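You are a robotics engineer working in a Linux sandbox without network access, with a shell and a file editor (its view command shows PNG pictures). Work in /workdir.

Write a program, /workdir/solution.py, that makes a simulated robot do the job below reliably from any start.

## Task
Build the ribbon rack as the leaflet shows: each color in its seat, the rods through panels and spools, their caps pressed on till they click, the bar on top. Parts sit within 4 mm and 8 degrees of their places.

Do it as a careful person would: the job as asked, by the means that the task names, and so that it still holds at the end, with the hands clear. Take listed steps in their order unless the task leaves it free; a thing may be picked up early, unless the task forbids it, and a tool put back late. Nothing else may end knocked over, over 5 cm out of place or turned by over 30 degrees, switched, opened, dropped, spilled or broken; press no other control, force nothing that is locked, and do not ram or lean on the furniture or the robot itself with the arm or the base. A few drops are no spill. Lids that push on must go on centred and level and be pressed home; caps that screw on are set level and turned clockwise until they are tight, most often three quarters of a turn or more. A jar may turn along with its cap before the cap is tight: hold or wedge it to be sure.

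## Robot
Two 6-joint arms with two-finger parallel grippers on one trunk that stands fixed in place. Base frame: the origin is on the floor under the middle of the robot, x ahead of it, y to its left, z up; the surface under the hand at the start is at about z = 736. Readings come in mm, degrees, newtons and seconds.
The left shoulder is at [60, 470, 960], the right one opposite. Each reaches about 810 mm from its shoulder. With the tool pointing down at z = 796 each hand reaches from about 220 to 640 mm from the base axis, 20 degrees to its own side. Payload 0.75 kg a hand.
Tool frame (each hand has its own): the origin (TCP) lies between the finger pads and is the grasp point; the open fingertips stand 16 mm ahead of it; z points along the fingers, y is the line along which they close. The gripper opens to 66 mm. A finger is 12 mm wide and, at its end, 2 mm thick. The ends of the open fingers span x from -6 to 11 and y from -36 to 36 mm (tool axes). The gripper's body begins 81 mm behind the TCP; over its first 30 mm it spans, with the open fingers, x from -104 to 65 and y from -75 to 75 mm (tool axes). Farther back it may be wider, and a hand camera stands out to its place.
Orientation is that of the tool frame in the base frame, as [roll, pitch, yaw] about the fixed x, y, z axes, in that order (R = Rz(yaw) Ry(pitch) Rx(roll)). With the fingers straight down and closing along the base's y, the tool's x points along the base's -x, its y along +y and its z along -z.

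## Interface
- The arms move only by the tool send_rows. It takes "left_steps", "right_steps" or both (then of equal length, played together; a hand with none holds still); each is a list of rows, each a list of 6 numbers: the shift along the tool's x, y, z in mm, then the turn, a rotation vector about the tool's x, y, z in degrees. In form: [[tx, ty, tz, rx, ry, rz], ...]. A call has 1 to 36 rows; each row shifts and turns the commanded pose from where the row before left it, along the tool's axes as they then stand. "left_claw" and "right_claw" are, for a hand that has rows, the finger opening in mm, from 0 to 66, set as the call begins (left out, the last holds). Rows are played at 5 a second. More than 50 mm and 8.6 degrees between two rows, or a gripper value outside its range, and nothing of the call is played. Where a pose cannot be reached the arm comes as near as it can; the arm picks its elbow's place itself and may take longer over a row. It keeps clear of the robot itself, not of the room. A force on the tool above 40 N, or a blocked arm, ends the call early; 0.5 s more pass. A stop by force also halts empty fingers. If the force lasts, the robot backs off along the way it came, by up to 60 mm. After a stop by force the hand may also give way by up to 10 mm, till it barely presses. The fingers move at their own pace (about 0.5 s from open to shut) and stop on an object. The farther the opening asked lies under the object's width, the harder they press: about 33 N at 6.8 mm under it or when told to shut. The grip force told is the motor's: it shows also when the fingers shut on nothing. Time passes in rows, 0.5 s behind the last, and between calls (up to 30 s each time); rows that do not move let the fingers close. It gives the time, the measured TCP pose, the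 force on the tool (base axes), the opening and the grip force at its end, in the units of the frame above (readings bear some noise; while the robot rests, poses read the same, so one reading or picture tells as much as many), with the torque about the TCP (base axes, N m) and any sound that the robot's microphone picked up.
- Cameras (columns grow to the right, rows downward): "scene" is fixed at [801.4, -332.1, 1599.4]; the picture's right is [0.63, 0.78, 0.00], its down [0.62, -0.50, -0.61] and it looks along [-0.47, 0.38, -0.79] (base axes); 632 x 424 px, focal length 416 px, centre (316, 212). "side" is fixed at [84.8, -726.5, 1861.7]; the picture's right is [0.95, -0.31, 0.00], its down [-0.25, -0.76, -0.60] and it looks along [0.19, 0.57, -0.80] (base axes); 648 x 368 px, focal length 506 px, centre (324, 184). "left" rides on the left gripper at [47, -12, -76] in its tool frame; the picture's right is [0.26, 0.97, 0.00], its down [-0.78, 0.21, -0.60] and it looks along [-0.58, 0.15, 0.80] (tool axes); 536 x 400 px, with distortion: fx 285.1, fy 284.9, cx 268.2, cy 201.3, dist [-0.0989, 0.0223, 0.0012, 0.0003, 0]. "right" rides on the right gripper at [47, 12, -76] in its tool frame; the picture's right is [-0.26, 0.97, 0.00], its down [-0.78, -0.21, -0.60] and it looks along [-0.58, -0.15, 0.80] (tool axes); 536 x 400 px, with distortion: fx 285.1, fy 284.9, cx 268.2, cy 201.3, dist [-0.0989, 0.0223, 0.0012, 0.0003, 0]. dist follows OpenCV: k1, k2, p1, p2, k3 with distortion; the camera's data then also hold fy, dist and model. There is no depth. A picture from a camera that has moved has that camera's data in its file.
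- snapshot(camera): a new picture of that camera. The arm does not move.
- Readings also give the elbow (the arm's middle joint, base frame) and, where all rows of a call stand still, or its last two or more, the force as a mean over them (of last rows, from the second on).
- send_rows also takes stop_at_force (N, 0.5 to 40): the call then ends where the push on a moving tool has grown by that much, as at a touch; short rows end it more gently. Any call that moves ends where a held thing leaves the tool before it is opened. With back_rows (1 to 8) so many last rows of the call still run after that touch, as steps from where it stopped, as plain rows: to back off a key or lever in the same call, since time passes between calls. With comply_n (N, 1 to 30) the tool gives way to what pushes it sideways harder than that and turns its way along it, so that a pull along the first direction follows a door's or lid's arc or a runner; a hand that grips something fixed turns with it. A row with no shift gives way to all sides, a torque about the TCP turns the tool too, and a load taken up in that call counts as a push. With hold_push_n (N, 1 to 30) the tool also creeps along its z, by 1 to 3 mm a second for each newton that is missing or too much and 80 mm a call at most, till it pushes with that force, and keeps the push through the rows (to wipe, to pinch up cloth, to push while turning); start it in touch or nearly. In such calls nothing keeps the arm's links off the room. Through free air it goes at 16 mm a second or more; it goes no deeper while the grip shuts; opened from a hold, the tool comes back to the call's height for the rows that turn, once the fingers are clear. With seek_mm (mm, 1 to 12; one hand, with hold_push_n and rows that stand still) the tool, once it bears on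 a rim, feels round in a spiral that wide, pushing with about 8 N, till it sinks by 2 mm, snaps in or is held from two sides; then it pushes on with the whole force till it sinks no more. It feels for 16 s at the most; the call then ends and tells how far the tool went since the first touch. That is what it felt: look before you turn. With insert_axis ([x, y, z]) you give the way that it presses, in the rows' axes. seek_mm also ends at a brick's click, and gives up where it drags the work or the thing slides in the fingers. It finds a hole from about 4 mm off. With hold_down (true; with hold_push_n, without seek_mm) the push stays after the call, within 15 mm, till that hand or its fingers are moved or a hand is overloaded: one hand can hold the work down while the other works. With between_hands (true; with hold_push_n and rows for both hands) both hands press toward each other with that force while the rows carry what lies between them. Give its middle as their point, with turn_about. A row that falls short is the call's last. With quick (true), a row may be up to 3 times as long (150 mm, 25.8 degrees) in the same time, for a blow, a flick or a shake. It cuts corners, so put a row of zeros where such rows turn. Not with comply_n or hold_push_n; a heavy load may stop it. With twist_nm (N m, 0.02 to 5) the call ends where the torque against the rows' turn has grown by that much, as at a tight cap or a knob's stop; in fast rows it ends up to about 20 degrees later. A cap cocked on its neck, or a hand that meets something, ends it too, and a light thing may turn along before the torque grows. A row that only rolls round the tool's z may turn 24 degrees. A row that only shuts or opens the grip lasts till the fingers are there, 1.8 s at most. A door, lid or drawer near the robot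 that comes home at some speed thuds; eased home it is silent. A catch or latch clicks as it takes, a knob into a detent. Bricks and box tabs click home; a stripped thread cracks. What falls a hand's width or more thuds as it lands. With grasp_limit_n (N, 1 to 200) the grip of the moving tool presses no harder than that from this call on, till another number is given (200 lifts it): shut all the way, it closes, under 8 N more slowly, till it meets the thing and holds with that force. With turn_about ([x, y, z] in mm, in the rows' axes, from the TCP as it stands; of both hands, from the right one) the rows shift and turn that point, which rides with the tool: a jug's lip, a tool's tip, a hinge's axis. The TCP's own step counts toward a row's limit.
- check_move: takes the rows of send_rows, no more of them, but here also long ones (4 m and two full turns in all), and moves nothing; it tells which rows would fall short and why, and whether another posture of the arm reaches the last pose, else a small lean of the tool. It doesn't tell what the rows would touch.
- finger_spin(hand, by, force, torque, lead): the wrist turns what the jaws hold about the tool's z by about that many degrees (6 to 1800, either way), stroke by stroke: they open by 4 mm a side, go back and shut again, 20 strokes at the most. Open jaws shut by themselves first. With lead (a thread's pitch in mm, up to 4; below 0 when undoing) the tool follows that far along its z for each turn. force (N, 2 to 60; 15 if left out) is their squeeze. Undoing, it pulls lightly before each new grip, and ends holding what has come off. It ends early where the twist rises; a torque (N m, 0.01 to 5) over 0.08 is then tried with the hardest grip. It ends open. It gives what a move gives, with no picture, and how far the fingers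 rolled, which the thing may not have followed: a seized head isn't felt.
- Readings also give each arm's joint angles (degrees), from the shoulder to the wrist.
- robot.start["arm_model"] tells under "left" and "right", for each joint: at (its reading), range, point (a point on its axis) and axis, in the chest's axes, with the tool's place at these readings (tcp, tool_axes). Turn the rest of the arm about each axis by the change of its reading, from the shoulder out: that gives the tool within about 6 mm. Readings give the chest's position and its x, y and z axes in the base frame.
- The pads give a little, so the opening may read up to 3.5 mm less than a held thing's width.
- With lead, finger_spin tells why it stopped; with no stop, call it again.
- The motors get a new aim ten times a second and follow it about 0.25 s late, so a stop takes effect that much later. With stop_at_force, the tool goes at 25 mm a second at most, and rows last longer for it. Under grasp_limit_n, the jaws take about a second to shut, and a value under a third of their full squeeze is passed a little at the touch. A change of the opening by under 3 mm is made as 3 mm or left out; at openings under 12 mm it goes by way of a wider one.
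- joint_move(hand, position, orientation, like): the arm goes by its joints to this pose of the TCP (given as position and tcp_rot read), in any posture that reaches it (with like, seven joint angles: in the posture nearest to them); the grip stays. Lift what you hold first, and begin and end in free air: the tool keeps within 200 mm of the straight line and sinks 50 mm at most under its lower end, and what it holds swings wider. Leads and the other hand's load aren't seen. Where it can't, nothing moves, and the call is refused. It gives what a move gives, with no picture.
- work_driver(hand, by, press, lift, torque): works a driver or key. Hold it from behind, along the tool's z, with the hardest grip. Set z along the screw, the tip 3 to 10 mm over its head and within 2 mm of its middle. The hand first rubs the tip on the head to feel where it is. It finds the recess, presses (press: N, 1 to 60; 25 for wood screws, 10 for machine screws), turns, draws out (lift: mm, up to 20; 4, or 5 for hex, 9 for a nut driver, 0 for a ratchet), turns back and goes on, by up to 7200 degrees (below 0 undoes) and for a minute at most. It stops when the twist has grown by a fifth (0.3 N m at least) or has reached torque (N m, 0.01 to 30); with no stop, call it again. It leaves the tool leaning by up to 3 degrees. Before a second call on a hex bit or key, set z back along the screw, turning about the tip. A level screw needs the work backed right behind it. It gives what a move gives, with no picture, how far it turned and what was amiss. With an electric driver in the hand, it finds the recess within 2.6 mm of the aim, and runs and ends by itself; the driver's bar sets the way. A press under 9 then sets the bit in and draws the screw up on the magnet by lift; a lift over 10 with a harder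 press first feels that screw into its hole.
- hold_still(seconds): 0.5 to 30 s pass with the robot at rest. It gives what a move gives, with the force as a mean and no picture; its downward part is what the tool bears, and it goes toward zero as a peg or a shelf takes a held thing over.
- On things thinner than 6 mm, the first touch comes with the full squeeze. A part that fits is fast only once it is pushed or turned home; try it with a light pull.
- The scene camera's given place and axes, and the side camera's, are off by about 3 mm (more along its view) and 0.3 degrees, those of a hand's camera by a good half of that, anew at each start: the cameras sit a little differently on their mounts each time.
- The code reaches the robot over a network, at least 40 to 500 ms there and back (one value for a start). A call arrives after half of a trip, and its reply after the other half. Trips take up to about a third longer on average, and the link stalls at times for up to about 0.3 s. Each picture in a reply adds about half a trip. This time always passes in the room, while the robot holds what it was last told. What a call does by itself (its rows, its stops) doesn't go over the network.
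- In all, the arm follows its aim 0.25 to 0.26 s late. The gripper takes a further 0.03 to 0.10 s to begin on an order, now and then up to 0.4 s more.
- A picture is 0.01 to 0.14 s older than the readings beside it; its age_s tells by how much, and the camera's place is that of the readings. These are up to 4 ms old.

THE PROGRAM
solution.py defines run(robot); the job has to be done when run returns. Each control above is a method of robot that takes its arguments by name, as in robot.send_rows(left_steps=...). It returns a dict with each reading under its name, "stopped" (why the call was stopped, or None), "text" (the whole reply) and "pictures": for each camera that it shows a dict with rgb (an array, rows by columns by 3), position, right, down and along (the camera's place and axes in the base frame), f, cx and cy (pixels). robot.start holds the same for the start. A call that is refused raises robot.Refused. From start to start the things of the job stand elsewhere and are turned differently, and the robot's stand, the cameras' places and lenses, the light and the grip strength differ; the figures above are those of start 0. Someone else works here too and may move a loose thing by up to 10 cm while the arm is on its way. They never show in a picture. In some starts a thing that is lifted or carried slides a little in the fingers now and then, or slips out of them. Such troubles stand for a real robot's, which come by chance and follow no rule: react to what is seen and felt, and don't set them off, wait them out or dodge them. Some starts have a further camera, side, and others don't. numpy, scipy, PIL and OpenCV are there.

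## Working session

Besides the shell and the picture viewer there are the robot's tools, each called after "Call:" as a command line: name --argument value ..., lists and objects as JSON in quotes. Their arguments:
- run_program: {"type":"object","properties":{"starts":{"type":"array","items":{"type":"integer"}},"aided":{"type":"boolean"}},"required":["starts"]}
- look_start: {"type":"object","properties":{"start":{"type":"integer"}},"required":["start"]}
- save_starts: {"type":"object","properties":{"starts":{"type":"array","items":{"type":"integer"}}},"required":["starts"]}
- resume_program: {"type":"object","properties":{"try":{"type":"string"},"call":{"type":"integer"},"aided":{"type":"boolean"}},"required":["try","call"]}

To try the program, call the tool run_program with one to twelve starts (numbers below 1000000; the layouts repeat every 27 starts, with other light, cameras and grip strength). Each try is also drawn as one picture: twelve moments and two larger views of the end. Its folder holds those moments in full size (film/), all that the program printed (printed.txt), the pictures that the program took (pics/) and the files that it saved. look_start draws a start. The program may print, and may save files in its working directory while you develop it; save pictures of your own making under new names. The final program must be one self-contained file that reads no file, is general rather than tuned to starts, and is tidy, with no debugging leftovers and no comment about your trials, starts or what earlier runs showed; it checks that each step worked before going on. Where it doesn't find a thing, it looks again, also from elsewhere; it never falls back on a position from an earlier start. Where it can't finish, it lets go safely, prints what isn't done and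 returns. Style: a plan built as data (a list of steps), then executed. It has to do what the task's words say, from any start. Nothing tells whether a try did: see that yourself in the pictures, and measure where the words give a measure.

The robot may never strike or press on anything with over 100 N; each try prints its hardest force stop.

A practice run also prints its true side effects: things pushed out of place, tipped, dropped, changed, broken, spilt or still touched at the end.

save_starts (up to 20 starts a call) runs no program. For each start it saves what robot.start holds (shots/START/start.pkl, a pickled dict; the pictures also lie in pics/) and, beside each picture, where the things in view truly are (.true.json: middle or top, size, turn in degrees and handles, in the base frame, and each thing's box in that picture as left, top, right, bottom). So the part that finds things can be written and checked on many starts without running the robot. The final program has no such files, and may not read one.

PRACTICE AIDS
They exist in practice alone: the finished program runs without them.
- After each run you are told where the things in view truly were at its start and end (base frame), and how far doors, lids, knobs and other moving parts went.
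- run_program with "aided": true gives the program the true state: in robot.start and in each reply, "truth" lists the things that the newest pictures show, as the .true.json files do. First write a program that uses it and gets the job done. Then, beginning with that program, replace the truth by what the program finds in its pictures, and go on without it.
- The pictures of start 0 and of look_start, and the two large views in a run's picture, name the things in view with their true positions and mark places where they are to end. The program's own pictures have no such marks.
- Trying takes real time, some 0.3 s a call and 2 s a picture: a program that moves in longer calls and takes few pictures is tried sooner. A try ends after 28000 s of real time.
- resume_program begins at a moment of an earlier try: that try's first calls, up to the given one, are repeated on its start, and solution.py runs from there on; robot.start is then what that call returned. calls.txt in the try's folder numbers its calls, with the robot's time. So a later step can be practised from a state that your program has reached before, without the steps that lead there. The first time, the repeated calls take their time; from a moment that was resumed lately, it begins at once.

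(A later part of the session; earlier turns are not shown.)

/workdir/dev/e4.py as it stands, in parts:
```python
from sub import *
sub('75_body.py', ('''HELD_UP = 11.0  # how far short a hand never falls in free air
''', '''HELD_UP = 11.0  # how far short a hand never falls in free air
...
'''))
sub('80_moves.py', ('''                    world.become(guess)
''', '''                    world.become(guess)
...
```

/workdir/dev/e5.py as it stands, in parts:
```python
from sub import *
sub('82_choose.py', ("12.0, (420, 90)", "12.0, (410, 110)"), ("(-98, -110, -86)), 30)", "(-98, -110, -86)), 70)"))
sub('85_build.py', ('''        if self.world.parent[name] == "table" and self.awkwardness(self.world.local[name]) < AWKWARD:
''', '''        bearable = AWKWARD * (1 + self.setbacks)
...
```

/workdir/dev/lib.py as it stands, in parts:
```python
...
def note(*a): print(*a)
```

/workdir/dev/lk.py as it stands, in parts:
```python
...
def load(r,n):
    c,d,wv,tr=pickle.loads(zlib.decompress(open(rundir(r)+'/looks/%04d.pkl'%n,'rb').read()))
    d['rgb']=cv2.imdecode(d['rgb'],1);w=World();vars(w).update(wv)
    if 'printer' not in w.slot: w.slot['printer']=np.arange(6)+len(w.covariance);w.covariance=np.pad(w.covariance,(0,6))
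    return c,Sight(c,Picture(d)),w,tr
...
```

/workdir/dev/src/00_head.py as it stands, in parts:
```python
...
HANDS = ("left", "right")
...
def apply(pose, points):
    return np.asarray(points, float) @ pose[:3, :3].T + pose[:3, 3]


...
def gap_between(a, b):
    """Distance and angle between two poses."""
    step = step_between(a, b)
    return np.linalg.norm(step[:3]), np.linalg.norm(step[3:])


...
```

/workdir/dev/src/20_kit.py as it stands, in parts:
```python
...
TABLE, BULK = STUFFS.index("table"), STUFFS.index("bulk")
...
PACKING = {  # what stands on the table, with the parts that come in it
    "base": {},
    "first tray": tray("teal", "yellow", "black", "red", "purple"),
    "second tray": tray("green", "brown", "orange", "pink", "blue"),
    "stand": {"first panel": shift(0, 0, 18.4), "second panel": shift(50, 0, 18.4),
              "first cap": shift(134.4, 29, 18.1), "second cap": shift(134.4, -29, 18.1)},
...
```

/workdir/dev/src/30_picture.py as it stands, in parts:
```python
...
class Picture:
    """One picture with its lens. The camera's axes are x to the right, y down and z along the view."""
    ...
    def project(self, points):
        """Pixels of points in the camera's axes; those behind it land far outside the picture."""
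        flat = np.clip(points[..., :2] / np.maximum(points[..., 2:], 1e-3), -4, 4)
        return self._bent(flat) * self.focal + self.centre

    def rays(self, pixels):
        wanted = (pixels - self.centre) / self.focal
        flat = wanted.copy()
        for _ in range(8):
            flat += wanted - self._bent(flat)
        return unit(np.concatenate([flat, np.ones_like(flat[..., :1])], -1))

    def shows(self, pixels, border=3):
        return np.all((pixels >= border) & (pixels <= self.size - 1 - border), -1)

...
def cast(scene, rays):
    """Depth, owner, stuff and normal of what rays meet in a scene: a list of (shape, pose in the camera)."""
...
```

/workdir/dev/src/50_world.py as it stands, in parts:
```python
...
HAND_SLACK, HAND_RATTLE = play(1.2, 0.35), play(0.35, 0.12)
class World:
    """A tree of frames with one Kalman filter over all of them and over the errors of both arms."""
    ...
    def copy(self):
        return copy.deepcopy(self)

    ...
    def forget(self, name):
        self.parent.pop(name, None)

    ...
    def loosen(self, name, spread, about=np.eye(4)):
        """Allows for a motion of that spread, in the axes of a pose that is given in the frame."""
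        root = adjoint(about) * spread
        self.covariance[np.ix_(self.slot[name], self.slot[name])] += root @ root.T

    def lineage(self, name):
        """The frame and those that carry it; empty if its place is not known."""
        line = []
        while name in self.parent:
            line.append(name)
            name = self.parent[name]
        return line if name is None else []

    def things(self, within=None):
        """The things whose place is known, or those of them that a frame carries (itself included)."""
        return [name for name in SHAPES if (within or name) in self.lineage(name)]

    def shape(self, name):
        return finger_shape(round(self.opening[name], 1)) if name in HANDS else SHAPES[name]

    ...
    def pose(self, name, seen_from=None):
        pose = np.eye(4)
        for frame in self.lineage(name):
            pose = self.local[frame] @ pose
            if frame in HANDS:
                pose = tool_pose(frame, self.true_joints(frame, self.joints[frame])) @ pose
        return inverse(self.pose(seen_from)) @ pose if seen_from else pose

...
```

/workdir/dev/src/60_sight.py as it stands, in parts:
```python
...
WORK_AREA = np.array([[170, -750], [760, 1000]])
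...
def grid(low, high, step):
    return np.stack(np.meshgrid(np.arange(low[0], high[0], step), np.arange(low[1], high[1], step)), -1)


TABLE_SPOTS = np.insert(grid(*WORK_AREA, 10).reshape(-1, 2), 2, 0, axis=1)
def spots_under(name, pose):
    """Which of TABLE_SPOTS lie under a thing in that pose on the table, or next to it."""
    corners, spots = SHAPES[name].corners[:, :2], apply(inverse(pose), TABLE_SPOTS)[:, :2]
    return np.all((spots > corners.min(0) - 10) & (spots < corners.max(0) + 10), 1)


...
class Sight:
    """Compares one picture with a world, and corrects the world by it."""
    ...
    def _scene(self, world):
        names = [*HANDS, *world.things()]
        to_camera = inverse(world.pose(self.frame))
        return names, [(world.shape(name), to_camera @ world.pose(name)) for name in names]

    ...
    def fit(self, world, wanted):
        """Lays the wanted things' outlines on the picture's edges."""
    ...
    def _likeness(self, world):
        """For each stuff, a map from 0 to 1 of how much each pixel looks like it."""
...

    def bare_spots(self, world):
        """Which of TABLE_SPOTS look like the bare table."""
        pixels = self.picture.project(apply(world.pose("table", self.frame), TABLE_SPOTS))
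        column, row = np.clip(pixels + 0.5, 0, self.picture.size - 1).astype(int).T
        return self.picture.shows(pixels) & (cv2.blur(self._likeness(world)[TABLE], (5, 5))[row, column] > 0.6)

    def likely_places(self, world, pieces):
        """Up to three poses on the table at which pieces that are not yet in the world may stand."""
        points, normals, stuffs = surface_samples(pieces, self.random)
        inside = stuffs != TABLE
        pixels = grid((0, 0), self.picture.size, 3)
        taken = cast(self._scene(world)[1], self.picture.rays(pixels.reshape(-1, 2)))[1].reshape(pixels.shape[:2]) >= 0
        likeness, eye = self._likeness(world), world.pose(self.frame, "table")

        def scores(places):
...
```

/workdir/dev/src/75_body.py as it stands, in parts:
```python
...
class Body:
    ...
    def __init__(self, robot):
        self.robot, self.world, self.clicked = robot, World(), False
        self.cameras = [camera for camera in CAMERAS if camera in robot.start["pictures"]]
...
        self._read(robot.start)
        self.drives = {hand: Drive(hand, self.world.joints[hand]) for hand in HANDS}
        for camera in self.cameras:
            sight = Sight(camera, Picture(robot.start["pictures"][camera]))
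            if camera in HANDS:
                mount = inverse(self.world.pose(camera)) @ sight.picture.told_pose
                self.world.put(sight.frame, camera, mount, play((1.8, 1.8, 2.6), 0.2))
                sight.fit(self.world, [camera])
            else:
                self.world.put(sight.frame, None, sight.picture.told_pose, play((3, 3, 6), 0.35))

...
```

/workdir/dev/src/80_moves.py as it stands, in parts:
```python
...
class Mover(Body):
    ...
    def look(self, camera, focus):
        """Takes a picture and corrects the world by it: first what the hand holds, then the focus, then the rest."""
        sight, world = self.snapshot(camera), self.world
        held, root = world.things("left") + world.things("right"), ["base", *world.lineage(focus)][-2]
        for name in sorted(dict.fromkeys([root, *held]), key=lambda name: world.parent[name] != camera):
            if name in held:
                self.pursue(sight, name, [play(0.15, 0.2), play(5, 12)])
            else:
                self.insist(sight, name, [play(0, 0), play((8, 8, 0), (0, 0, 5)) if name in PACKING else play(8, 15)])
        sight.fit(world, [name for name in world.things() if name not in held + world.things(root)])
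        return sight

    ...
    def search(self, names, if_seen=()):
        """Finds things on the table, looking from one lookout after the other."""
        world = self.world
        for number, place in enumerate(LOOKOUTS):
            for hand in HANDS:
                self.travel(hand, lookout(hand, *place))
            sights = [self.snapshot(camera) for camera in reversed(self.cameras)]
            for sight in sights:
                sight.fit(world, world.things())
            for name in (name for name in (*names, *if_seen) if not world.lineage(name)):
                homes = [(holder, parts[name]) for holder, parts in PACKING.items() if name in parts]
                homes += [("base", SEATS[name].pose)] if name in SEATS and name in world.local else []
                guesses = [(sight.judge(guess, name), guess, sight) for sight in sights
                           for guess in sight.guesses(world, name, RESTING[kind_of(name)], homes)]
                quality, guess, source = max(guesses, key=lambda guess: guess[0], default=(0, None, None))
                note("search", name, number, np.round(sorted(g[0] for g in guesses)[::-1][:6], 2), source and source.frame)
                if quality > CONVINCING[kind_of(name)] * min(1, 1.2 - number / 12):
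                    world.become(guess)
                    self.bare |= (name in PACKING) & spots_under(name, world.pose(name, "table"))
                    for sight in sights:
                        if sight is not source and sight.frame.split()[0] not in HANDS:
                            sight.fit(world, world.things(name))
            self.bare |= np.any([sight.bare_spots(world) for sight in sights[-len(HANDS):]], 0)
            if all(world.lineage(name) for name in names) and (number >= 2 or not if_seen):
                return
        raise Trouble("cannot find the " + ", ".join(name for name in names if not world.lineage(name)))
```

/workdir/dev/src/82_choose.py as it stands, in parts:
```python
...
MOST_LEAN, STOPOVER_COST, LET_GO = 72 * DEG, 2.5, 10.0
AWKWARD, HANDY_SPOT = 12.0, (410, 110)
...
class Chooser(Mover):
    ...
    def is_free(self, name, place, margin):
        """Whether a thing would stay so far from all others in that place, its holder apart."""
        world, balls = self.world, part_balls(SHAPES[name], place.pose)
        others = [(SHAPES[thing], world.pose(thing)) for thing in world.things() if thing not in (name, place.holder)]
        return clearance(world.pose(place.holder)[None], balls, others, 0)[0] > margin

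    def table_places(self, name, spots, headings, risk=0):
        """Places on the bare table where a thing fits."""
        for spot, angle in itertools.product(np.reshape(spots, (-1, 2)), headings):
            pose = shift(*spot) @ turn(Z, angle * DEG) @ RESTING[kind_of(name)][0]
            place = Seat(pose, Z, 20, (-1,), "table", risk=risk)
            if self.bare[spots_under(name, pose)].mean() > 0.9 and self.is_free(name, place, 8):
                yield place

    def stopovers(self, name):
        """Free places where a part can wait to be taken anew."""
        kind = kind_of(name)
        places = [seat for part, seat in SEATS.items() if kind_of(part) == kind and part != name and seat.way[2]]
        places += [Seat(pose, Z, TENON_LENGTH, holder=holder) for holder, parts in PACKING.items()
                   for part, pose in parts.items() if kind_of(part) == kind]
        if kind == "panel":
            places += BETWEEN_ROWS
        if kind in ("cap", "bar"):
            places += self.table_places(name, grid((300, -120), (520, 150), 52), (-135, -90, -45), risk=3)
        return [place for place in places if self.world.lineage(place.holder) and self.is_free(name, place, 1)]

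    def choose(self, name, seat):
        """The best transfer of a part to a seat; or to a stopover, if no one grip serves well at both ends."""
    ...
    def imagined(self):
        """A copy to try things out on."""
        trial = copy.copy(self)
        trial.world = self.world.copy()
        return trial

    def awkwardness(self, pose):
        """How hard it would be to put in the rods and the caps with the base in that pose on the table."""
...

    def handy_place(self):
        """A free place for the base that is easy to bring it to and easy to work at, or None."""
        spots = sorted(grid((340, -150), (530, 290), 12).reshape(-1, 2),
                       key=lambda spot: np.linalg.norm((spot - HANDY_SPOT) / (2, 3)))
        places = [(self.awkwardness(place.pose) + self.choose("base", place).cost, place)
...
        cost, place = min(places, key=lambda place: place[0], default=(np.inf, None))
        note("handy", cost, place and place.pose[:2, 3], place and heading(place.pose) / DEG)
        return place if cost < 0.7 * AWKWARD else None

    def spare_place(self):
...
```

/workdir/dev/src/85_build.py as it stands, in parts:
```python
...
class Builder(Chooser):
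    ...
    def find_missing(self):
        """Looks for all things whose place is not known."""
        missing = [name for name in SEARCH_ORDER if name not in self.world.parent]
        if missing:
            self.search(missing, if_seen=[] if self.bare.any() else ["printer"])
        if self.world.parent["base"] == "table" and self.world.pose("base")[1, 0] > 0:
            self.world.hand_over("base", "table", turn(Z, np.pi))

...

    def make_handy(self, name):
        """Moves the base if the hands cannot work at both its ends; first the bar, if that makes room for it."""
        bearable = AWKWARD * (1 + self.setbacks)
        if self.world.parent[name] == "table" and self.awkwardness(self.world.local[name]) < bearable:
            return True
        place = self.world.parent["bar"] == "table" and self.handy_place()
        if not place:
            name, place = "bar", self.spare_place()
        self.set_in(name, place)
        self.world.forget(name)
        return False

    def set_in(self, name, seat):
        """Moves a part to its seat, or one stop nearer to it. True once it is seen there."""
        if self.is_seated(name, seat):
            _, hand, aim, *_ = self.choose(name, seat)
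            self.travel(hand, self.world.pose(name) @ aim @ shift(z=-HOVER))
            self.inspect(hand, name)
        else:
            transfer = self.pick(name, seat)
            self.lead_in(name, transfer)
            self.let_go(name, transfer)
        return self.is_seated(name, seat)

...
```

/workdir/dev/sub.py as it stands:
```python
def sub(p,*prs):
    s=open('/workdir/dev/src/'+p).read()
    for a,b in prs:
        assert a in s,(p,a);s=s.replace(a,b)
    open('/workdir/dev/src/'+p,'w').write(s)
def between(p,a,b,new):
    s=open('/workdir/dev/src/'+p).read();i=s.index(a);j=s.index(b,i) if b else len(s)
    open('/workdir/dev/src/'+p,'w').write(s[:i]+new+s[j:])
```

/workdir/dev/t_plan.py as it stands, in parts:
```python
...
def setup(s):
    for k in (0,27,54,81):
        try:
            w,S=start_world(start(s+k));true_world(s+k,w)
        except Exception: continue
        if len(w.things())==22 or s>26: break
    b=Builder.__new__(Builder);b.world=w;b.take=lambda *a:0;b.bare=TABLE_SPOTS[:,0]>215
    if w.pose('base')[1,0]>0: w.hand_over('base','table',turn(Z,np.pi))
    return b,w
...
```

```bash
cd /workdir/runs; grep -v "^\[[0-9]*\]   mv" 024_start3/log.txt | cut -c1-170 | head -70; echo; cut -c1-200 024_start16/log.txt | sed -n '/handy/,$p' | head -50
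```

```text
[0] STEP 0 make_handy ['base'] real 0 t 0.00
[8] search stand 0 [0.55 0.36 0.22 0.1  0.06 0.05] scene camera
[8] search second tray 0 [0.52 0.46 0.29 0.23 0.2 ] left camera
[8] search base 0 [0.66 0.64 0.47 0.47 0.21 0.13] scene camera
[8] search cradle 0 [0.48 0.48 0.35 0.34 0.04 0.03] scene camera
[8] search first tray 0 [0.34 0.16 0.04 0.03 0.01 0.01] left camera
[8] search bar 0 [0.46 0.41 0.38 0.36 0.07 0.07] left camera
[8] search printer 0 [0.61 0.25 0.22 0.17 0.15 0.15] right camera
[14] search cradle 1 [0.49 0.34 0.27 0.16 0.04 0.03] scene camera
[14] search first tray 1 [0.47 0.21 0.16 0.01 0.01 0.  ] left camera
[20] search cradle 2 [0.51 0.49 0.4  0.34 0.04 0.03] left camera
[20] handy 8.42 [388. 270.] -110.00
[20] handy 8.07 [472. 222.] -110.00
[20] choice 0.70 left table [404. -16.   0.] lean 8.00
[23]    pursue bar [0.99] 0.86 [ 1.41 -1.86  1.94 -0.58  0.08  0.03]
[23]    pursue bar [0.99] 0.86 [ 0.09 -0.01  0.15 -0.08 -0.04 -0.01]
[25]    pursue bar [0.97] 0.83 [-0.05 -0.25 -0.63 -0.22  0.1   0.03]
[26]   align [0.86 0.09 0.91] [-0.86 -0.09 -0.91]
[27] grasp bar 10.90 32.80
[29]    pursue bar [0.81] 0.81 [ 0.05  1.19 -1.2   3.87 -1.39 -0.21]
[29]    pursue base [0.] 0.00 [0. 0. 0. 0. 0. 0.]
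[29] in hand [ 0.03  1.18 -1.13  3.85 -1.39 -0.22]
[30] watch [  0  35 190] 0.57
[32]    pursue base [0.53] 0.53 [-3.51 -5.68  3.44 -0.25  0.28  0.41]
[32]    pursue bar [0.68] 0.86 [ 2.06 -1.61  0.45 -0.4   0.2  -0.21]
[33]    pursue bar [0.82] 0.82 [-0.56 -0.15 -0.78  0.51  0.12 -0.16]
[33]    pursue base [0.] 0.00 [0. 0. 0. 0. 0. 0.]
[35]    pursue base [0.35 0.19] 0.73 [-0.05 -0.06  0.2   0.    0.03 -0.  ]
[35]    pursue bar [0.65] 0.83 [0.06 0.13 0.08 0.02 0.14 0.08]
[36]    pursue bar [0.84] 0.81 [-0.15  0.06 -0.2   0.13 -0.07 -0.06]
[36]    pursue base [0.] 0.00 [0. 0. 0. 0. 0. 0.]
[37]   align [0.68 1.3  1.23] [-0.68  1.16  1.22]
[38]   align [0.96 0.68 2.07] [0.96 0.5  1.6 ]
[39]   align [0.9  0.22 1.44] [-0.9   0.07 -1.41]
[41]    pursue base [ 0.04 -0.13] 1.00 [ 0.   -0.02 -0.02 -0.   -0.    0.01]
[42] TROUBLE the base is not where it was
[51] search base 0 [0.68 0.68 0.67 0.16 0.16 0.03] scene camera
[51] handy 8.50 [472. 222.] -110.00
[51] TROUBLE there is no room for the base within reach of both hands
[54] handy 8.42 [472. 222.] -110.00
[54] TROUBLE there is no room for the base within reach of both hands
[57] handy 8.43 [472. 222.] -110.00
[57] TROUBLE there is no room for the base within reach of both hands
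[60] handy 8.45 [472. 222.] -110.00
[60] TROUBLE there is no room for the base within reach of both hands
[63] handy 8.43 [472. 222.] -110.00
[63] TROUBLE there is no room for the base within reach of both hands
[66] handy 8.85 [472. 222.] -110.00
[66] TROUBLE there is no room for the base within reach of both hands
[69] handy 8.67 [472. 222.] -110.00
[69] TROUBLE there is no room for the base within reach of both hands
[72] Traceback (most recent call last):
  File "solution.py", line 1927, in run
    b.carry_out(action, *details)
    ~~~~~~~~~~~^^^^^^^^^^^^^^^^^^
  File "solution.py", line 1829, in carry_out
    raise Trouble(f"the {name} is not in its place after {ATTEMPTS} attempts")
<run_path>.Trouble: the base is not in its place after 8 attempts

[72] END real 385

[0] STEP 0 make_handy ['base'] real 0 t 0.00
[2]   mv l [ 279.7  199.6 1060.9] dq [ -6.34 -11.61  14.13  10.77   1.39  14.19] short [-0.06  0.    0.16 -0.04 -0.13 -0.21] F [4.1, -4.7, 1.2] w 66.10
[4]   mv r [ 280.  -200.1 1059.1] dq [ -7.02 -14.53   5.82  10.98  12.67  13.59] short [-0.03 -0.15  0.01  0.08 -0.1   0.09] F [5.8, 4.9, 1.9] w 66.10
[8] search stand 0 [0.65 0.64 0.32 0.08 0.08 0.07] scene camera
[8] search second tray 0 [0.52 0.48 0.28 0.21 0.2  0.18] right camera
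[8] search base 0 [0.76 0.74 0.67 0.66 0.12 0.11] side camera
[8] search cradle 0 [0.57 0.47 0.4  0.38 0.08 0.07] side camera
[8] search first tray 0 [0.25 0.12 0.09 0.01 0.01 0.  ] left camera
[8] search bar 0 [0.55 0.53 0.48 0.47 0.12 0.12] side camera
[8] search printer 0 [0.34 0.12 0.11 0.04 0.03 0.01] side camera
[9]   mv l [ 280.3  279.7 1059.7] dq [ -4.    -6.01   7.14 -10.76   5.77 -64.48] short [-0.02 -0.08  0.03  0.03  0.05  0.32] F [4.4, -4.7, 2.4] w 66.10
[10]   mv r [ 280.8 -280.4 1060.6] dq [ -3.32  -6.14   7.1   -9.84   5.43 -65.89] short [ 0.11  0.05  0.09  0.08  0.04 -0.09] F [5.0, 5.6, 2.8] w 66.10
[14] search first tray 1 [0.24 0.13 0.13 0.1  0.06 0.02] left camera
[14] search printer 1 [0.33 0.11 0.09 0.08 0.08 0.06] side camera
[15]   mv l [ 280.4  359.8 1059.5] dq [-18.24  -9.89  10.05   5.78  -1.98  24.78] short [ 0.05 -0.19  0.08 -0.05 -0.05 -0.02] F [4.2, -2.3, 2.3] w 66.10
[16]   mv r [ 279.4 -360.1 1060.1] dq [-18.22  -9.45   9.81   4.81  -1.13  22.09] short [ 0.16 -0.   -0.02 -0.2  -0.08  0.19] F [5.6, 2.0, 2.4] w 66.10
[20] search first tray 2 [0.4  0.18 0.15 0.02 0.02 0.01] left camera
[20] search printer 2 [0.57 0.34 0.19 0.14 0.13 0.09] right camera
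[20] handy 2.53 [436. 138.] -98.00
[20] choice 0.16 left table [436. 138.   0.] lean 0.00
[21]   mv r [ 300.4 -439.  1059.3] dq [-15.52  -7.77   6.06  -4.93  -9.48 -16.08] short [-0.07 -0.18  0.02 -0.17  0.07  0.32] F [3.8, 1.9, 4.0] w 66.10
[22]   mv l [459.3 149.8 843. ] dq [ 16.11  53.24 -33.46  -5.19 -30.7   29.33] short [-0.14  0.24 -0.49  0.09  0.27 -0.07] F [0.7, -0.6, 2.2] w 66.10
[23]    pursue base [0.96] 0.57 [ 2.44  0.03 -3.45 -0.1  -0.11 -0.12]
[23]    pursue base [0.96] 0.57 [ 0.   -0.    0.    0.01  0.03 -0.01]
[24]   mv l [462.1 152.2 801.5] dq [-0.1   4.04  1.98  0.42 -6.   -0.33] short [ 0.15 -0.04  0.11  0.24 -0.1  -0.13] F [1.2, -0.2, 1.9] w 54.00
[25]    pursue base [0.98] 0.47 [ 0.28  0.03 -0.18  0.05  0.09 -0.14]
[26]   mv l [460.1 151.3 783.4] dq [ 0.17  1.71  0.68  0.22 -2.51 -0.24] short [-0.01  0.02 -0.03  0.12 -0.13 -0.04] F [0.9, -0.5, 2.4] w 54.00
[26]   align [0.18 0.65 0.04] [ 0.18  0.65 -0.04]
[27] grasp base 40.30 20.90
[28]   mv l [459.3 151.  825.6] dq [ 0.   -4.33 -1.39 -0.02  5.71  0.04] short [ 0.07 -0.22 -0.02 -0.13  0.   -0.06] F [0.7, 0.3, -8.1] w 40.30
[29]    pursue base [0.94] 0.44 [ 0.57  0.01  0.77  0.05 -0.36 -0.12]
[29] in hand [ 0.57  0.01  0.73  0.06 -0.35 -0.12]
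[30]   mv l [472.3 131.3 845.7] dq [   1.1     3.39  -10.22   -0.71    7.26 -110.16] short [ 0.1   0.1   0.09 -0.01 -0.14  0.14] F [-9.7, 8.0, -2.6] w 40.30
[31]    pursue base [0.91] 0.44 [ 0.01 -0.02  0.05 -0.03  0.03  0.02]
[32]   mv l [472.  131.  809.6] dq [-0.02  2.51  2.39  0.27 -5.36 -0.01] short [ 0.13 -0.22  0.25 -0.14 -0.18  0.09] F [-1.4, 1.8, -0.8] w 40.30
[33]    pursue base [0.91] 0.44 [-0.01 -0.    0.01  0.    0.   -0.01]
[34]   mv l [471.9 129.4 805.9] dq [ 0.1   0.37  0.36 -0.05 -0.87 -0.11] short [ 0.    0.16 -0.1  -0.15  0.37 -0.01] F [0.4, 0.0, -0.3] w 40.30
[34]   align [1.23 0.94 0.79] [1.23 0.94 0.79]
[35]   mv l [470.5 130.3 782.6] dq [ 0.01  2.39  0.47 -0.16 -2.43 -0.  ] short [-0.08  0.22 -0.17  0.05 -0.07 -0.1 ] F [-0.7, 0.1, 0.8] w 40.30
[36]    pursue base [0.91] 0.44 [-0.03  0.01  0.01  0.02  0.07  0.01]
[36]  stage -1 [-0.58 -0.04  0.14] [0.04 0.13 0.03]
[38]   mv l [472.3 130.4 843.7] dq [ 0.04 -5.19 -2.41  0.01  7.6   0.03] short [ 0.12 -0.08  0.5  -0.   -0.39 -0.07] F [-1.1, 0.3, -4.3] w 51.50
[40]    pursue base [0.97] 0.56 [-0.47  0.41  0.04  0.11  0.03  0.07]
[40]    pursue base [0.97] 0.56 [-0.08  0.03  0.14  0.25  0.13 -0.01]
[40] seated base [0.04 0.06 0.13] 0.28 (0.97 0.56) (0.57 0.99)
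[41]   mv l [ 279.   200.4 1060.3] dq [  5.33 -42.73  25.21  10.67  22.52 123.46] short [ 0.08  0.08 -0.04 -0.21 -0.08  0.26] F [4.8, -4.2, 1.2] w 66.10
[42]   mv r [ 279.6 -200.1 1059.6] dq [ 37.35  22.89 -22.41  10.67   4.5   58.14] short [ 0.05 -0.07 -0.02 -0.13 -0.13 -0.06] F [-4.4, -5.6, -3.8] w 66.10
[46] search base 0 [0.74 0.73 0.45 0.44 0.41 0.41] side camera
[46] END real 177
```

View /workdir/runs/024_start28/film.png

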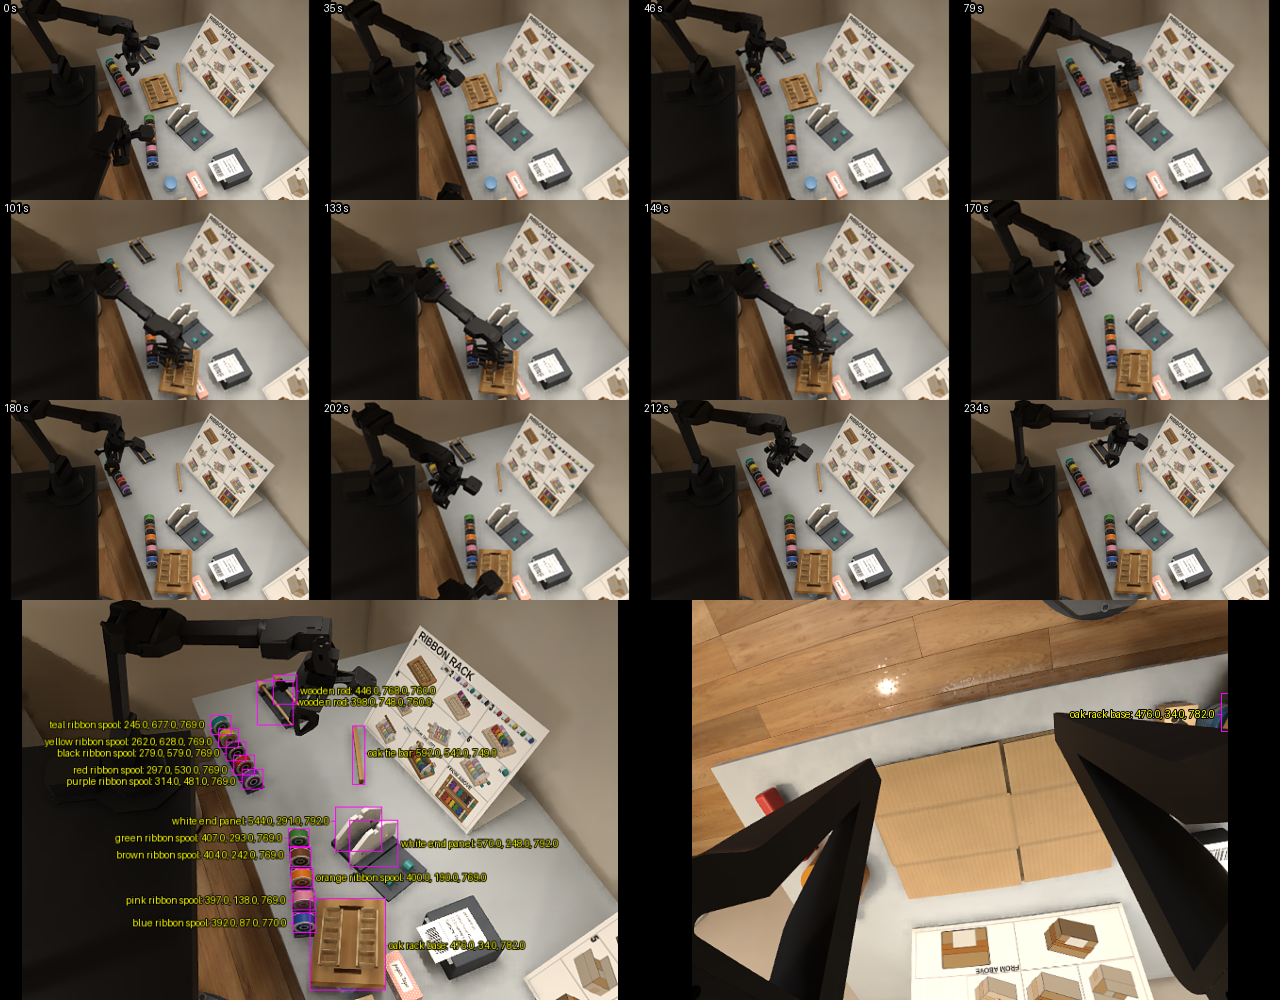

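```bash
cd /workdir/dev && cat lib.py | head -70; cat > t_bare.py <<'EOF'
from lib import *
import pickle
ims=[]
for r in sys.argv[1:]:
    f=sorted(glob.glob('/workdir/runs/%s/ck*.pkl'%r))[1]
    first,n,w,d,rest=pickle.load(open(f,'rb'))
    g=grid(*WORK_AREA,10); im=rest['bare'].reshape(g.shape[:2]).astype(np.uint8)*200+30
    ims.append(cv2.resize(im[::-1],None,fx=5,fy=5,interpolation=0)); ims.append(np.full((ims[-1].shape[0],6),128,np.uint8))
print(WORK_AREA)
cv2.imwrite('/workdir/v/a.png',np.hstack(ims))
EOF
python t_bare.py 024_start28 024_start16 023_start1 023_start8 023_start21
```

```text
import glob,sys,time,re
for f in sorted(glob.glob('/workdir/dev/src/*.py')): exec(compile(open(f).read(),f,'exec'))
from util import *
np.set_printoptions(precision=2,suppress=True,linewidth=200)
def T_of(p,rpy):
    T=shift(*p);T[:3,:3]=Rotation.from_euler('xyz',rpy,degrees=True).as_matrix();return T
def kit_poses(T):
    g=lambda n:[t for t in T if n in t['name']]
    c=lambda t:np.array(t['centre'],float)
    b=g('base')[0];zt=b['centre'][2]-16
    mk=lambda xy,a:shift(xy[0],xy[1],0)@turn(Z,a)
    ang=lambda v:np.arctan2(v[1],v[0])
    out=dict(base=mk(c(b),b['yaw']*DEG))
    if g('bar'): out['bar']=mk(c(g('bar')[0]),g('bar')[0]['yaw']*DEG)
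    for n,cs in (('first tray','teal yellow black red purple'),('second tray','green brown orange pink blue')):
        I=[i for i,k in enumerate(cs.split()) if g(k+' ribbon')]
        if len(I)>=2:
            C=np.array([c(g(cs.split()[i]+' ribbon')[0]) for i in I]);f=np.polyfit(np.array(I)-2,C,1);out[n]=mk(f[1],ang(f[0]))
    if len(g('panel'))==2:
        ps=g('panel');a=ps[0]['yaw']*DEG;out['stand']=mk((c(ps[0])+c(ps[1]))/2,a)@shift(-25)
    if len(g('rod'))==2:
        rs=g('rod');out['cradle']=mk((c(rs[0])+c(rs[1]))/2,(rs[0]['yaw']+90)*DEG)@shift(-77)
    return zt,out
def start_world(st):
    w=World();S={}
    for h in HANDS:
        T=T_of(st[h+'_position'],st[h+'_tcp_rot']);w.read_arm(h,joints_for(h,T),st[h+'_gripper_width'])
    for c,d in st['pictures'].items():
        p=Picture(d);S[c]=Sight(c,p)
        if c in HANDS: w.put(c+' camera',c,inverse(w.pose(c))@p.told_pose,play((1.7,1.7,2.5),.2))
        else: w.put(c+' camera',None,p.told_pose,play((3,3,6),.35))
    return w,S
def true_world(s,w,sd=1):
    zt,K=kit_poses(truth(s));w.put('table',None,shift(z=zt),play((0,0,.4*sd),0))
    for n,T in K.items():
        w.put(n,'table',T,play((.6*sd,.6*sd,0),(0,0,.5*sd)))
        for p,L in PACKING[n].items(): w.put(p,n,L,play(.3,.3))
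    return w
def draw(S,w,names=None,s=1.5,g=.7,flip=None):
    names=names or w.things()+[h for h in HANDS if S.frame.startswith(h)]
    o,mem,wt=S._outline(w,names)
    im=cv2.resize((255*(np.clip(S.picture.rgb,0,255)/255)**g).astype(np.uint8),None,fx=s,fy=s,interpolation=cv2.INTER_CUBIC)
    if len(mem):
        off,wo=o.search(4);m=(wo*np.exp(-.5*(off/.7)**2)).sum(1)
        for i,u in enumerate(o.pixels): cv2.circle(im,(int((u[0]+.5)*s),int((u[1]+.5)*s)),1 if s>1.7 else 0,(0,255,0) if m[i]>.2 else (255,0,255),-1)
    return im[::-1,::-1].copy() if S.frame[0] in 'lr' else im
def note(*a): print(*a)
[[ 170 -750]
 [ 760 1000]]
```

View /workdir/v/a.png

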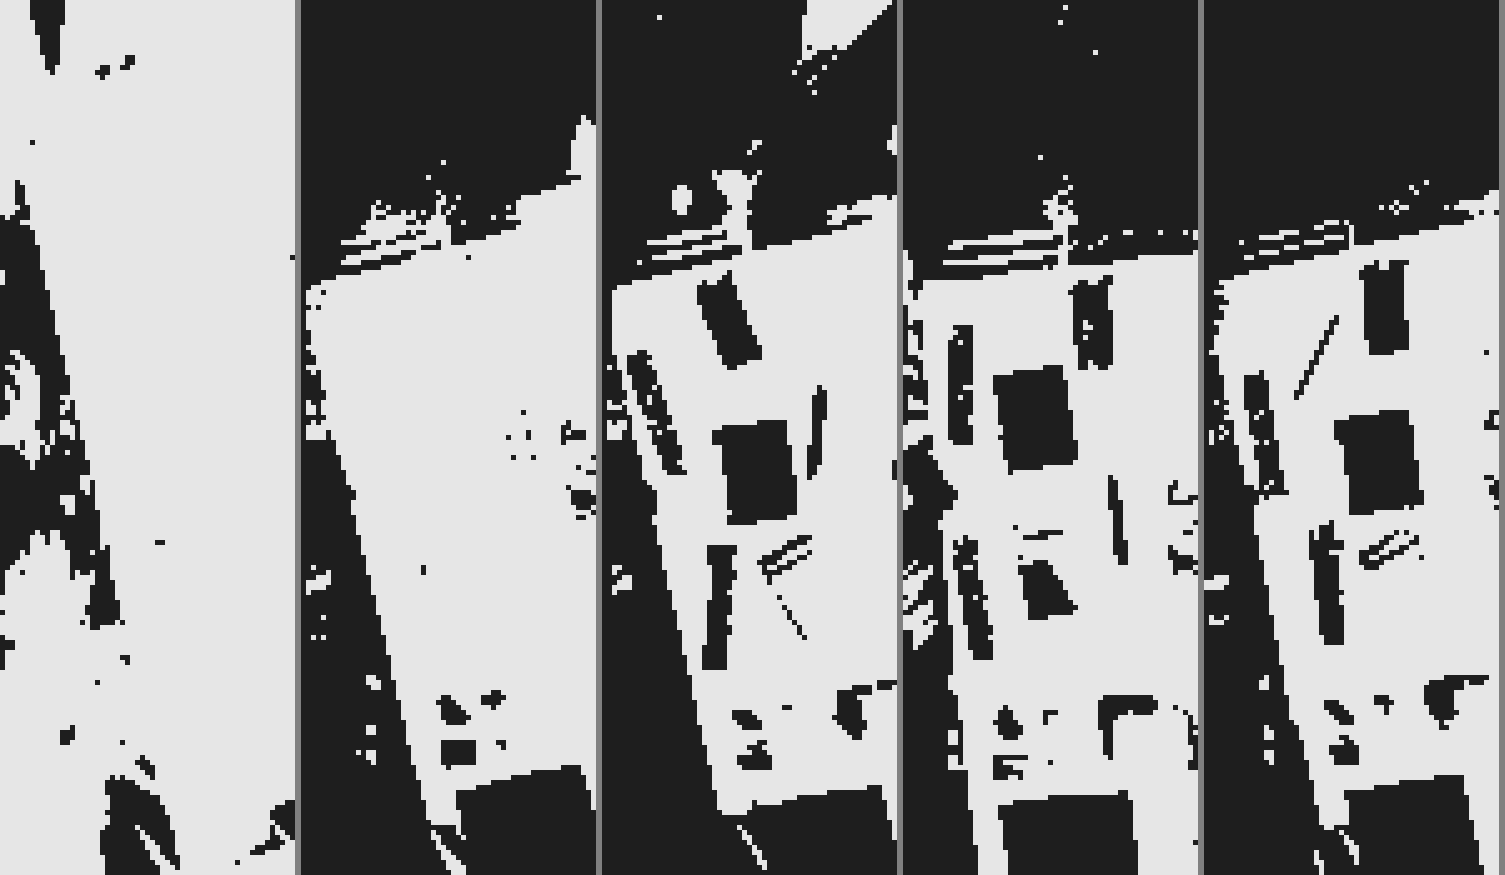

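```bash
cd /workdir/dev && sed -n 1,150p src/60_sight.py
```

```text
# ---------------------------------------------------------------------------------------------------
# Seeing

WORK_AREA = np.array([[170, -750], [760, 1000]])
TONES = np.array([[1, 1, 1], [1, 0, -1], [-1, 2, -1]]) / [[3], [2], [4]]  # brightness and two kinds of hue


def in_work_area(points):
    return np.all((points[..., :2] > WORK_AREA[0]) & (points[..., :2] < WORK_AREA[1]), -1)


def grid(low, high, step):
    return np.stack(np.meshgrid(np.arange(low[0], high[0], step), np.arange(low[1], high[1], step)), -1)


TABLE_SPOTS = np.insert(grid(*WORK_AREA, 10).reshape(-1, 2), 2, 0, axis=1)


def spots_under(name, pose):
    """Which of TABLE_SPOTS lie under a thing in that pose on the table, or next to it."""
    corners, spots = SHAPES[name].corners[:, :2], apply(inverse(pose), TABLE_SPOTS)[:, :2]
    return np.all((spots > corners.min(0) - 10) & (spots < corners.max(0) + 10), 1)


def fair_shares(stuffs):
    """Weights for samples that give small patches of a colour a say."""
    weights = np.bincount(stuffs)[stuffs] ** -0.5
    return weights / weights.sum()


def surface_samples(pieces, random):
    """Points, normals and stuffs on (shape, pose) pieces that stand on the table, and on the table round them."""
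    corners = np.vstack([apply(pose, shape.corners) for shape, pose in pieces])
    middle, size = (corners.min(0) + corners.max(0)) / 2, np.linalg.norm(np.ptp(corners, axis=0)) / 2 + 20
    rays = unit(np.insert(grid((-size, -size), (size, size), 2.5), 2, 3000, axis=-1))
    flat, found = rays.reshape(-1, 3), []
    for slant, side in ((45, 45), (45, 135), (45, 225), (45, 315), (0, 0)):
        eye = shift(*middle) @ turn(Z, side * DEG) @ turn(X, np.pi - slant * DEG) @ shift(z=-3000)
        depth, owner, stuff, normal = cast([(shape, inverse(eye) @ pose) for shape, pose in pieces], flat)
        depth[owner < 0] = eye[2, 3] / flat[owner < 0, 2]
        samples = np.c_[apply(eye, flat * depth[:, None]), normal @ eye[:3, :3].T + np.outer(owner < 0, Z), stuff]
        found.append(samples[(owner >= 0) & np.isin(stuff, PAINTED)])
    away = cv2.distanceTransform((owner < 0).reshape(rays.shape[:2]).astype(np.uint8), cv2.DIST_L2, 3).ravel()
    found, around = np.vstack(found), samples[(away > 2) & (away < 6)]
    chosen = np.vstack([random.choice(found, 130, p=fair_shares(found[:, 6].astype(int))), random.choice(around, 50)])
    return chosen[:, :3], chosen[:, 3:6], chosen[:, 6].astype(int)


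class Sight:
    """Compares one picture with a world, and corrects the world by it."""

    def __init__(self, camera, picture):
        self.frame, self.picture = f"{camera} camera", picture
        self.random = np.random.default_rng(0)
        self.likeness = None

    def _scene(self, world):
        names = [*HANDS, *world.things()]
        to_camera = inverse(world.pose(self.frame))
        return names, [(world.shape(name), to_camera @ world.pose(name)) for name in names]

    def _outline(self, world, wanted):
        """The outline of the wanted things, which of them each point belongs to, and the points' weights."""
        names, scene = self._scene(world)
        numbers = [names.index(name) for name in wanted]
        outline = Outline(self.picture, scene, numbers, spacing=3)
        member = np.argmax(outline.owner[:, None] == numbers, 1)
        weight = np.where(outline.bold, 0.15, 0.05)
        return outline, member, weight / np.maximum(1, np.bincount(member, weight, len(wanted)) / 25)[member]

    def _window(self, world, names, margin=0):
        """The corners of the part of the picture that those things lie in."""
        pixels = np.vstack([self.picture.project(apply(world.pose(name, self.frame), world.shape(name).corners))
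                            for name in names])
        return np.clip([pixels.min(0) - margin, pixels.max(0) + margin], 0, self.picture.size - 1)

    def fit(self, world, wanted):
        """Lays the wanted things' outlines on the picture's edges."""
        wanted = [name for name in wanted if np.ptp(self._window(world, [name]), axis=0).min() > 2]
        if not wanted:
            return
        own = world.slopes(self.frame)
        to_camera = adjoint(inverse(world.pose(self.frame)))
        motions = np.array([to_camera @ (world.slopes(name) - own) for name in wanted])
        modes = world.modes(np.vstack(motions * np.repeat([1, 100], 3)[:, None]))
        motions, step, information = motions @ modes, np.zeros(modes.shape[1]), None
        for attempt in range(4):
            outline, member, weight = self._outline(world, wanted)
            if len(member) < 12:
                break
            slopes = np.einsum("ni,nij->nj", outline.slopes(), motions[member])
            spread = np.percentile(np.linalg.norm(slopes, axis=1), 80) if attempt == 0 else 1.5
            offsets, worth = outline.search(int(np.clip(3 * spread, 5, 60)))
            offsets += (slopes @ step)[:, None]
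            if spread > 2:
                better, information, _ = best_step(slopes, offsets, worth, weight, self.random)
            else:
                better, information, _ = settle(slopes, offsets, worth, weight, step, spread + 0.5)
            world.correct(modes @ (better - step))
            moved, step = np.abs(slopes @ (better - step)).max(), better
            if moved < 1.5:
                break
        if information is not None:
            world.learn(modes, information)

    def edge_match(self, world, wanted):
        """How much of the things' outer outline the picture bears out (0 to 1), and how much is in view."""
        outline, _, weight = self._outline(world, wanted)
        if not outline.outer.any():
            return 0.0, 0.0
        offsets, worth = outline.search(4)
        matched = np.sum(worth * np.exp(-0.5 * (offsets / 1.1) ** 2), 1) / np.where(outline.bold, 0.7, 0.4)
        return np.average(np.minimum(matched, 1), weights=weight * outline.outer), outline.share_in_view

    def _on_level(self, world, pixels, height):
        """Where rays through the pixels meet the level of that height, in the table's frame."""
        eye = world.pose(self.frame, "table")
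        rays = self.picture.rays(pixels) @ eye[:3, :3].T
        return eye[:3, 3] + rays * (eye[2, 3] - height) / np.maximum(-rays[..., 2:], 1e-3)

    def _light(self, world):
        """The colour that the table would have at each pixel, shadows included."""
        pixels = grid((4, 4), self.picture.size, 8)
        owner = cast(self._scene(world)[1], self.picture.rays(pixels.reshape(-1, 2)))[1].reshape(pixels.shape[:2])
        beside = cv2.dilate((owner >= len(HANDS)).astype(np.uint8), np.ones((7, 7))) > 0
        region = (beside if beside.sum() > 300 else in_work_area(self._on_level(world, pixels, 0))) & (owner < 0)
        seen = self.picture.colours(pixels) + 1
        sample = seen[region | ~region.any()]
        usual = np.median(sample[sample[:, 2] >= 0.65 * np.percentile(sample[:, 2], 90)], 0)
        shade = np.log(seen / usual)
        grey = np.all(np.abs(shade @ TONES.T + (0.25, 0, 0)) < (0.5, 0.1, 0.05), 2) & (owner < 0)
        sums = cv2.GaussianBlur(np.insert(shade, 3, 1, axis=2) * grey[..., None], (0, 0), 4)
        return usual * np.exp(cv2.resize(sums[..., :3] / (sums[..., 3:] + 0.05), self.picture.size.tolist()))

    def _likeness(self, world):
        """For each stuff, a map from 0 to 1 of how much each pixel looks like it."""
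        if self.likeness is None:
            relative = self.picture.rgb / self._light(world)
            tones = (np.log(relative * TABLE_LEVEL + DARK_LEVEL) @ TONES.T).astype(np.float32)
            costs = []
            for stuff, tone in zip(STUFFS, LOG_COLOURS @ TONES.T):
                hue = np.linalg.norm(tone[1:])
                spread = np.array([0.25 if stuff == "table" else 0.4, 0.04 + 0.22 * hue, 0.025 + 0.08 * hue])
                costs.append((tones - tone.astype(np.float32)) ** 2 @ (0.5 / spread ** 2) + np.log(spread.prod()))
            self.likeness = np.exp(np.minimum(np.min(costs, 0), -1.0) - costs).astype(np.float32)
            pale = [STUFFS.index(stuff) for stuff in ("table", "paper", "white")]
            self.likeness[pale[:2]] = np.maximum(self.likeness[pale[:2]], 0.9 * self.likeness[pale].max(0))
        return self.likeness

    def colour_match(self, world, wanted):
```

```bash
cd /workdir/dev && cat > e6.py <<'EOF'
from sub import *
between('60_sight.py', "    def bare_spots(", "    def likely_places(", '''    def bareness(self, world):
        """For each of TABLE_SPOTS: above 0 if it looks like the bare table, below 0 if not, 0 if it is out of sight."""
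        pixels = self.picture.project(apply(world.pose("table", self.frame), TABLE_SPOTS))
        nearest = np.clip(pixels + 0.5, 0, self.picture.size - 1).astype(int)
        in_sight = self.picture.shows(pixels) & (cast(self._scene(world)[1], self.picture.rays(nearest))[1] < 0)
        return in_sight * (cv2.blur(self._likeness(world)[TABLE], (3, 3))[nearest[:, 1], nearest[:, 0]] - 0.6)

''')
sub('75_body.py', ("self.bare = np.zeros(len(TABLE_SPOTS), bool)  # where nothing unknown stands", "self.bareness = np.zeros(len(TABLE_SPOTS))  # above 0 where nothing unknown stands"))
sub('80_moves.py', ('''self.bare |= (name in PACKING) & spots_under(name, world.pose(name, "table"))''', '''self.bareness[spots_under(name, world.pose(name, "table")) & (name in PACKING)] = np.inf'''),
('''self.bare |= np.any([sight.bare_spots(world) for sight in sights[-len(HANDS):]], 0)''', '''self.bareness += sum(sight.bareness(world) for sight in sights[-len(HANDS):])'''),
('''        held, root = world.things("left") + world.things("right"), ["base", *world.lineage(focus)][-2]
        for name in sorted(dict.fromkeys([root, *held]), key=lambda name: world.parent[name] != camera):
''', '''        held = world.things("left") + world.things("right")
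        main = dict.fromkeys(world.lineage(focus)[-2:-1] + held)
        for name in sorted(main, key=lambda name: world.parent[name] != camera):
'''),
('''if name not in held + world.things(root)])''', '''if world.lineage(name)[-2] not in main])'''))
sub('82_choose.py', ("self.bare[spots_under(name, pose)].mean() > 0.9 and self.is_free(name, place, 8)", "np.sum(self.bareness[spots_under(name, pose)] <= 0) < 4 and self.is_free(name, place, 6)"),
('''        if kind in ("cap", "bar"):''', '''        if kind in ("cap", "bar", "base"):'''))
between('82_choose.py', "    def handy_place(", None, '''    def handy_place(self):
        """The free place for the base that is the easiest to bring it to and to work at, after its cost."""
        spots = sorted(grid((340, -150), (530, 290), 8).reshape(-1, 2),
                       key=lambda spot: np.linalg.norm((spot - HANDY_SPOT) / (2, 3)))
        places = [(self.awkwardness(place.pose) + self.choose("base", place).cost, place)
                  for place in itertools.islice(self.table_places("base", spots, (-98, -110, -86)), 70)]
        return min(places, key=lambda place: place[0], default=(np.inf, None))


''')
sub('85_build.py', ("self.bare.any()", "self.bareness.any()"))
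between('85_build.py', "    def make_handy(", "    def set_in(", '''    def make_handy(self, name):
        """Moves the base if the hands cannot work at both its ends; first the bar, if that makes room for it."""
        world, without_bar = self.world, self.imagined()
        present = self.awkwardness(world.local[name]) if world.parent[name] == "table" else np.inf
        if present < AWKWARD:
            return True
        without_bar.world.forget("bar")
        (cost, place), (least, wanted) = self.handy_place(), without_bar.handy_place()
        note("handy", present, cost, place and place.pose[:2, 3], least, wanted and wanted.pose[:2, 3])
        if least + STOPOVER_COST < cost or world.parent["bar"] in HANDS:
            aside = [stop for stop in self.stopovers("bar") if gap_between(wanted.pose, stop.pose)[0] > 220]
            if aside:
                name, cost, place = "bar", least, min(aside, key=lambda stop: self.choose("bar", stop).cost)
        if cost + STOPOVER_COST >= present:
            return True
        self.set_in(name, place)
        world.forget(name)
        return False

''')
EOF
PYTHONPATH=. python e6.py; sed -i 's/b.bare=TABLE_SPOTS\[:,0\]>215/b.bareness=1.0*(TABLE_SPOTS[:,0]>215)/' t_plan.py; head -30 lk.py; cat > t_bare.py <<'EOF'
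from lib import *
import pickle,zlib
def load(f):
    camera,d,wv,tr=pickle.loads(zlib.decompress(open(f,'rb').read()));d['rgb']=cv2.imdecode(d['rgb'],1);w=World();vars(w).update(wv);return camera,Sight(camera,Picture(d)),w
ims=[]
for r in sys.argv[1:]:
    fs=[f for f in sorted(glob.glob('/workdir/runs/%s/looks/*.pkl'%r)) if int(f[-8:-4])<=24]
    W=load(fs[-1])[2];B=np.zeros(len(TABLE_SPOTS))
    for f in fs[:-1]:
        c,S,w=load(f)
        if c in HANDS and w.pose(c)[2,3]>1000:
            v=W.copy();v.joints=w.joints;v.opening=w.opening
            for h in HANDS: v.loosen(h,HAND_SLACK)
            S.fit(v,v.things());B+=S.bareness(v)
    for n in PACKING:
        if W.lineage(n): B[spots_under(n,W.pose(n,'table'))]=np.inf
    g=grid(*WORK_AREA,10); B=B.reshape(g.shape[:2]); im=np.where(np.isinf(B),160,np.where(B>0,230,np.where(B==0,80,0))).astype(np.uint8)
    ims.append(cv2.resize(im[::-1],None,fx=4,fy=4,interpolation=0)); ims.append(np.full((ims[-1].shape[0],6),128,np.uint8))
cv2.imwrite('/workdir/v/a.png',np.hstack(ims))
EOF
export OMP_NUM_THREADS=1 OPENBLAS_NUM_THREADS=1; python t_bare.py 024_start28 024_start16 024_start3 023_start1 023_start8 023_start21
```

```text
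"""lk.py run n1 n2 ... : overlay after refit (suffix p = prior)"""
from lib import *
import zlib,os
def rundir(r): return sorted(glob.glob(f'/workdir/runs/{r}*'))[0]
def load(r,n):
    c,d,wv,tr=pickle.loads(zlib.decompress(open(rundir(r)+'/looks/%04d.pkl'%n,'rb').read()))
    d['rgb']=cv2.imdecode(d['rgb'],1);w=World();vars(w).update(wv)
    if 'printer' not in w.slot: w.slot['printer']=np.arange(6)+len(w.covariance);w.covariance=np.pad(w.covariance,(0,6))
    return c,Sight(c,Picture(d)),w,tr
def numbers(r): return sorted(int(f[:4]) for f in os.listdir(rundir(r)+'/looks'))
def relook(c,S,w,focus='base'):
    b=Builder.__new__(Builder);b.world=w;b.snapshot=lambda c:S;b.look(c,focus);return b
if __name__=='__main__':
    r=sys.argv[1];N=numbers(r);ims=[];A=sys.argv[2:];sc=2 if len(A)==1 else 1.5 if len(A)<=2 else 1 if len(A)<=6 else .8
    for a in A:
        n=min(N,key=lambda k:abs(k-int(a.rstrip('pr'))));c,S,w,tr=load(r,n)
        if a[-1] not in 'pr': relook(c,S,w)
        im=draw(S,w,s=sc,names=[c if c in HANDS else 'left'] if a[-1]=='r' else None);cv2.putText(im,str(n),(5,20),0,.6,(255,255,0),2);ims.append(im)
    montage(ims,'a',min(len(A),3 if len(A)<=6 else 4))
```

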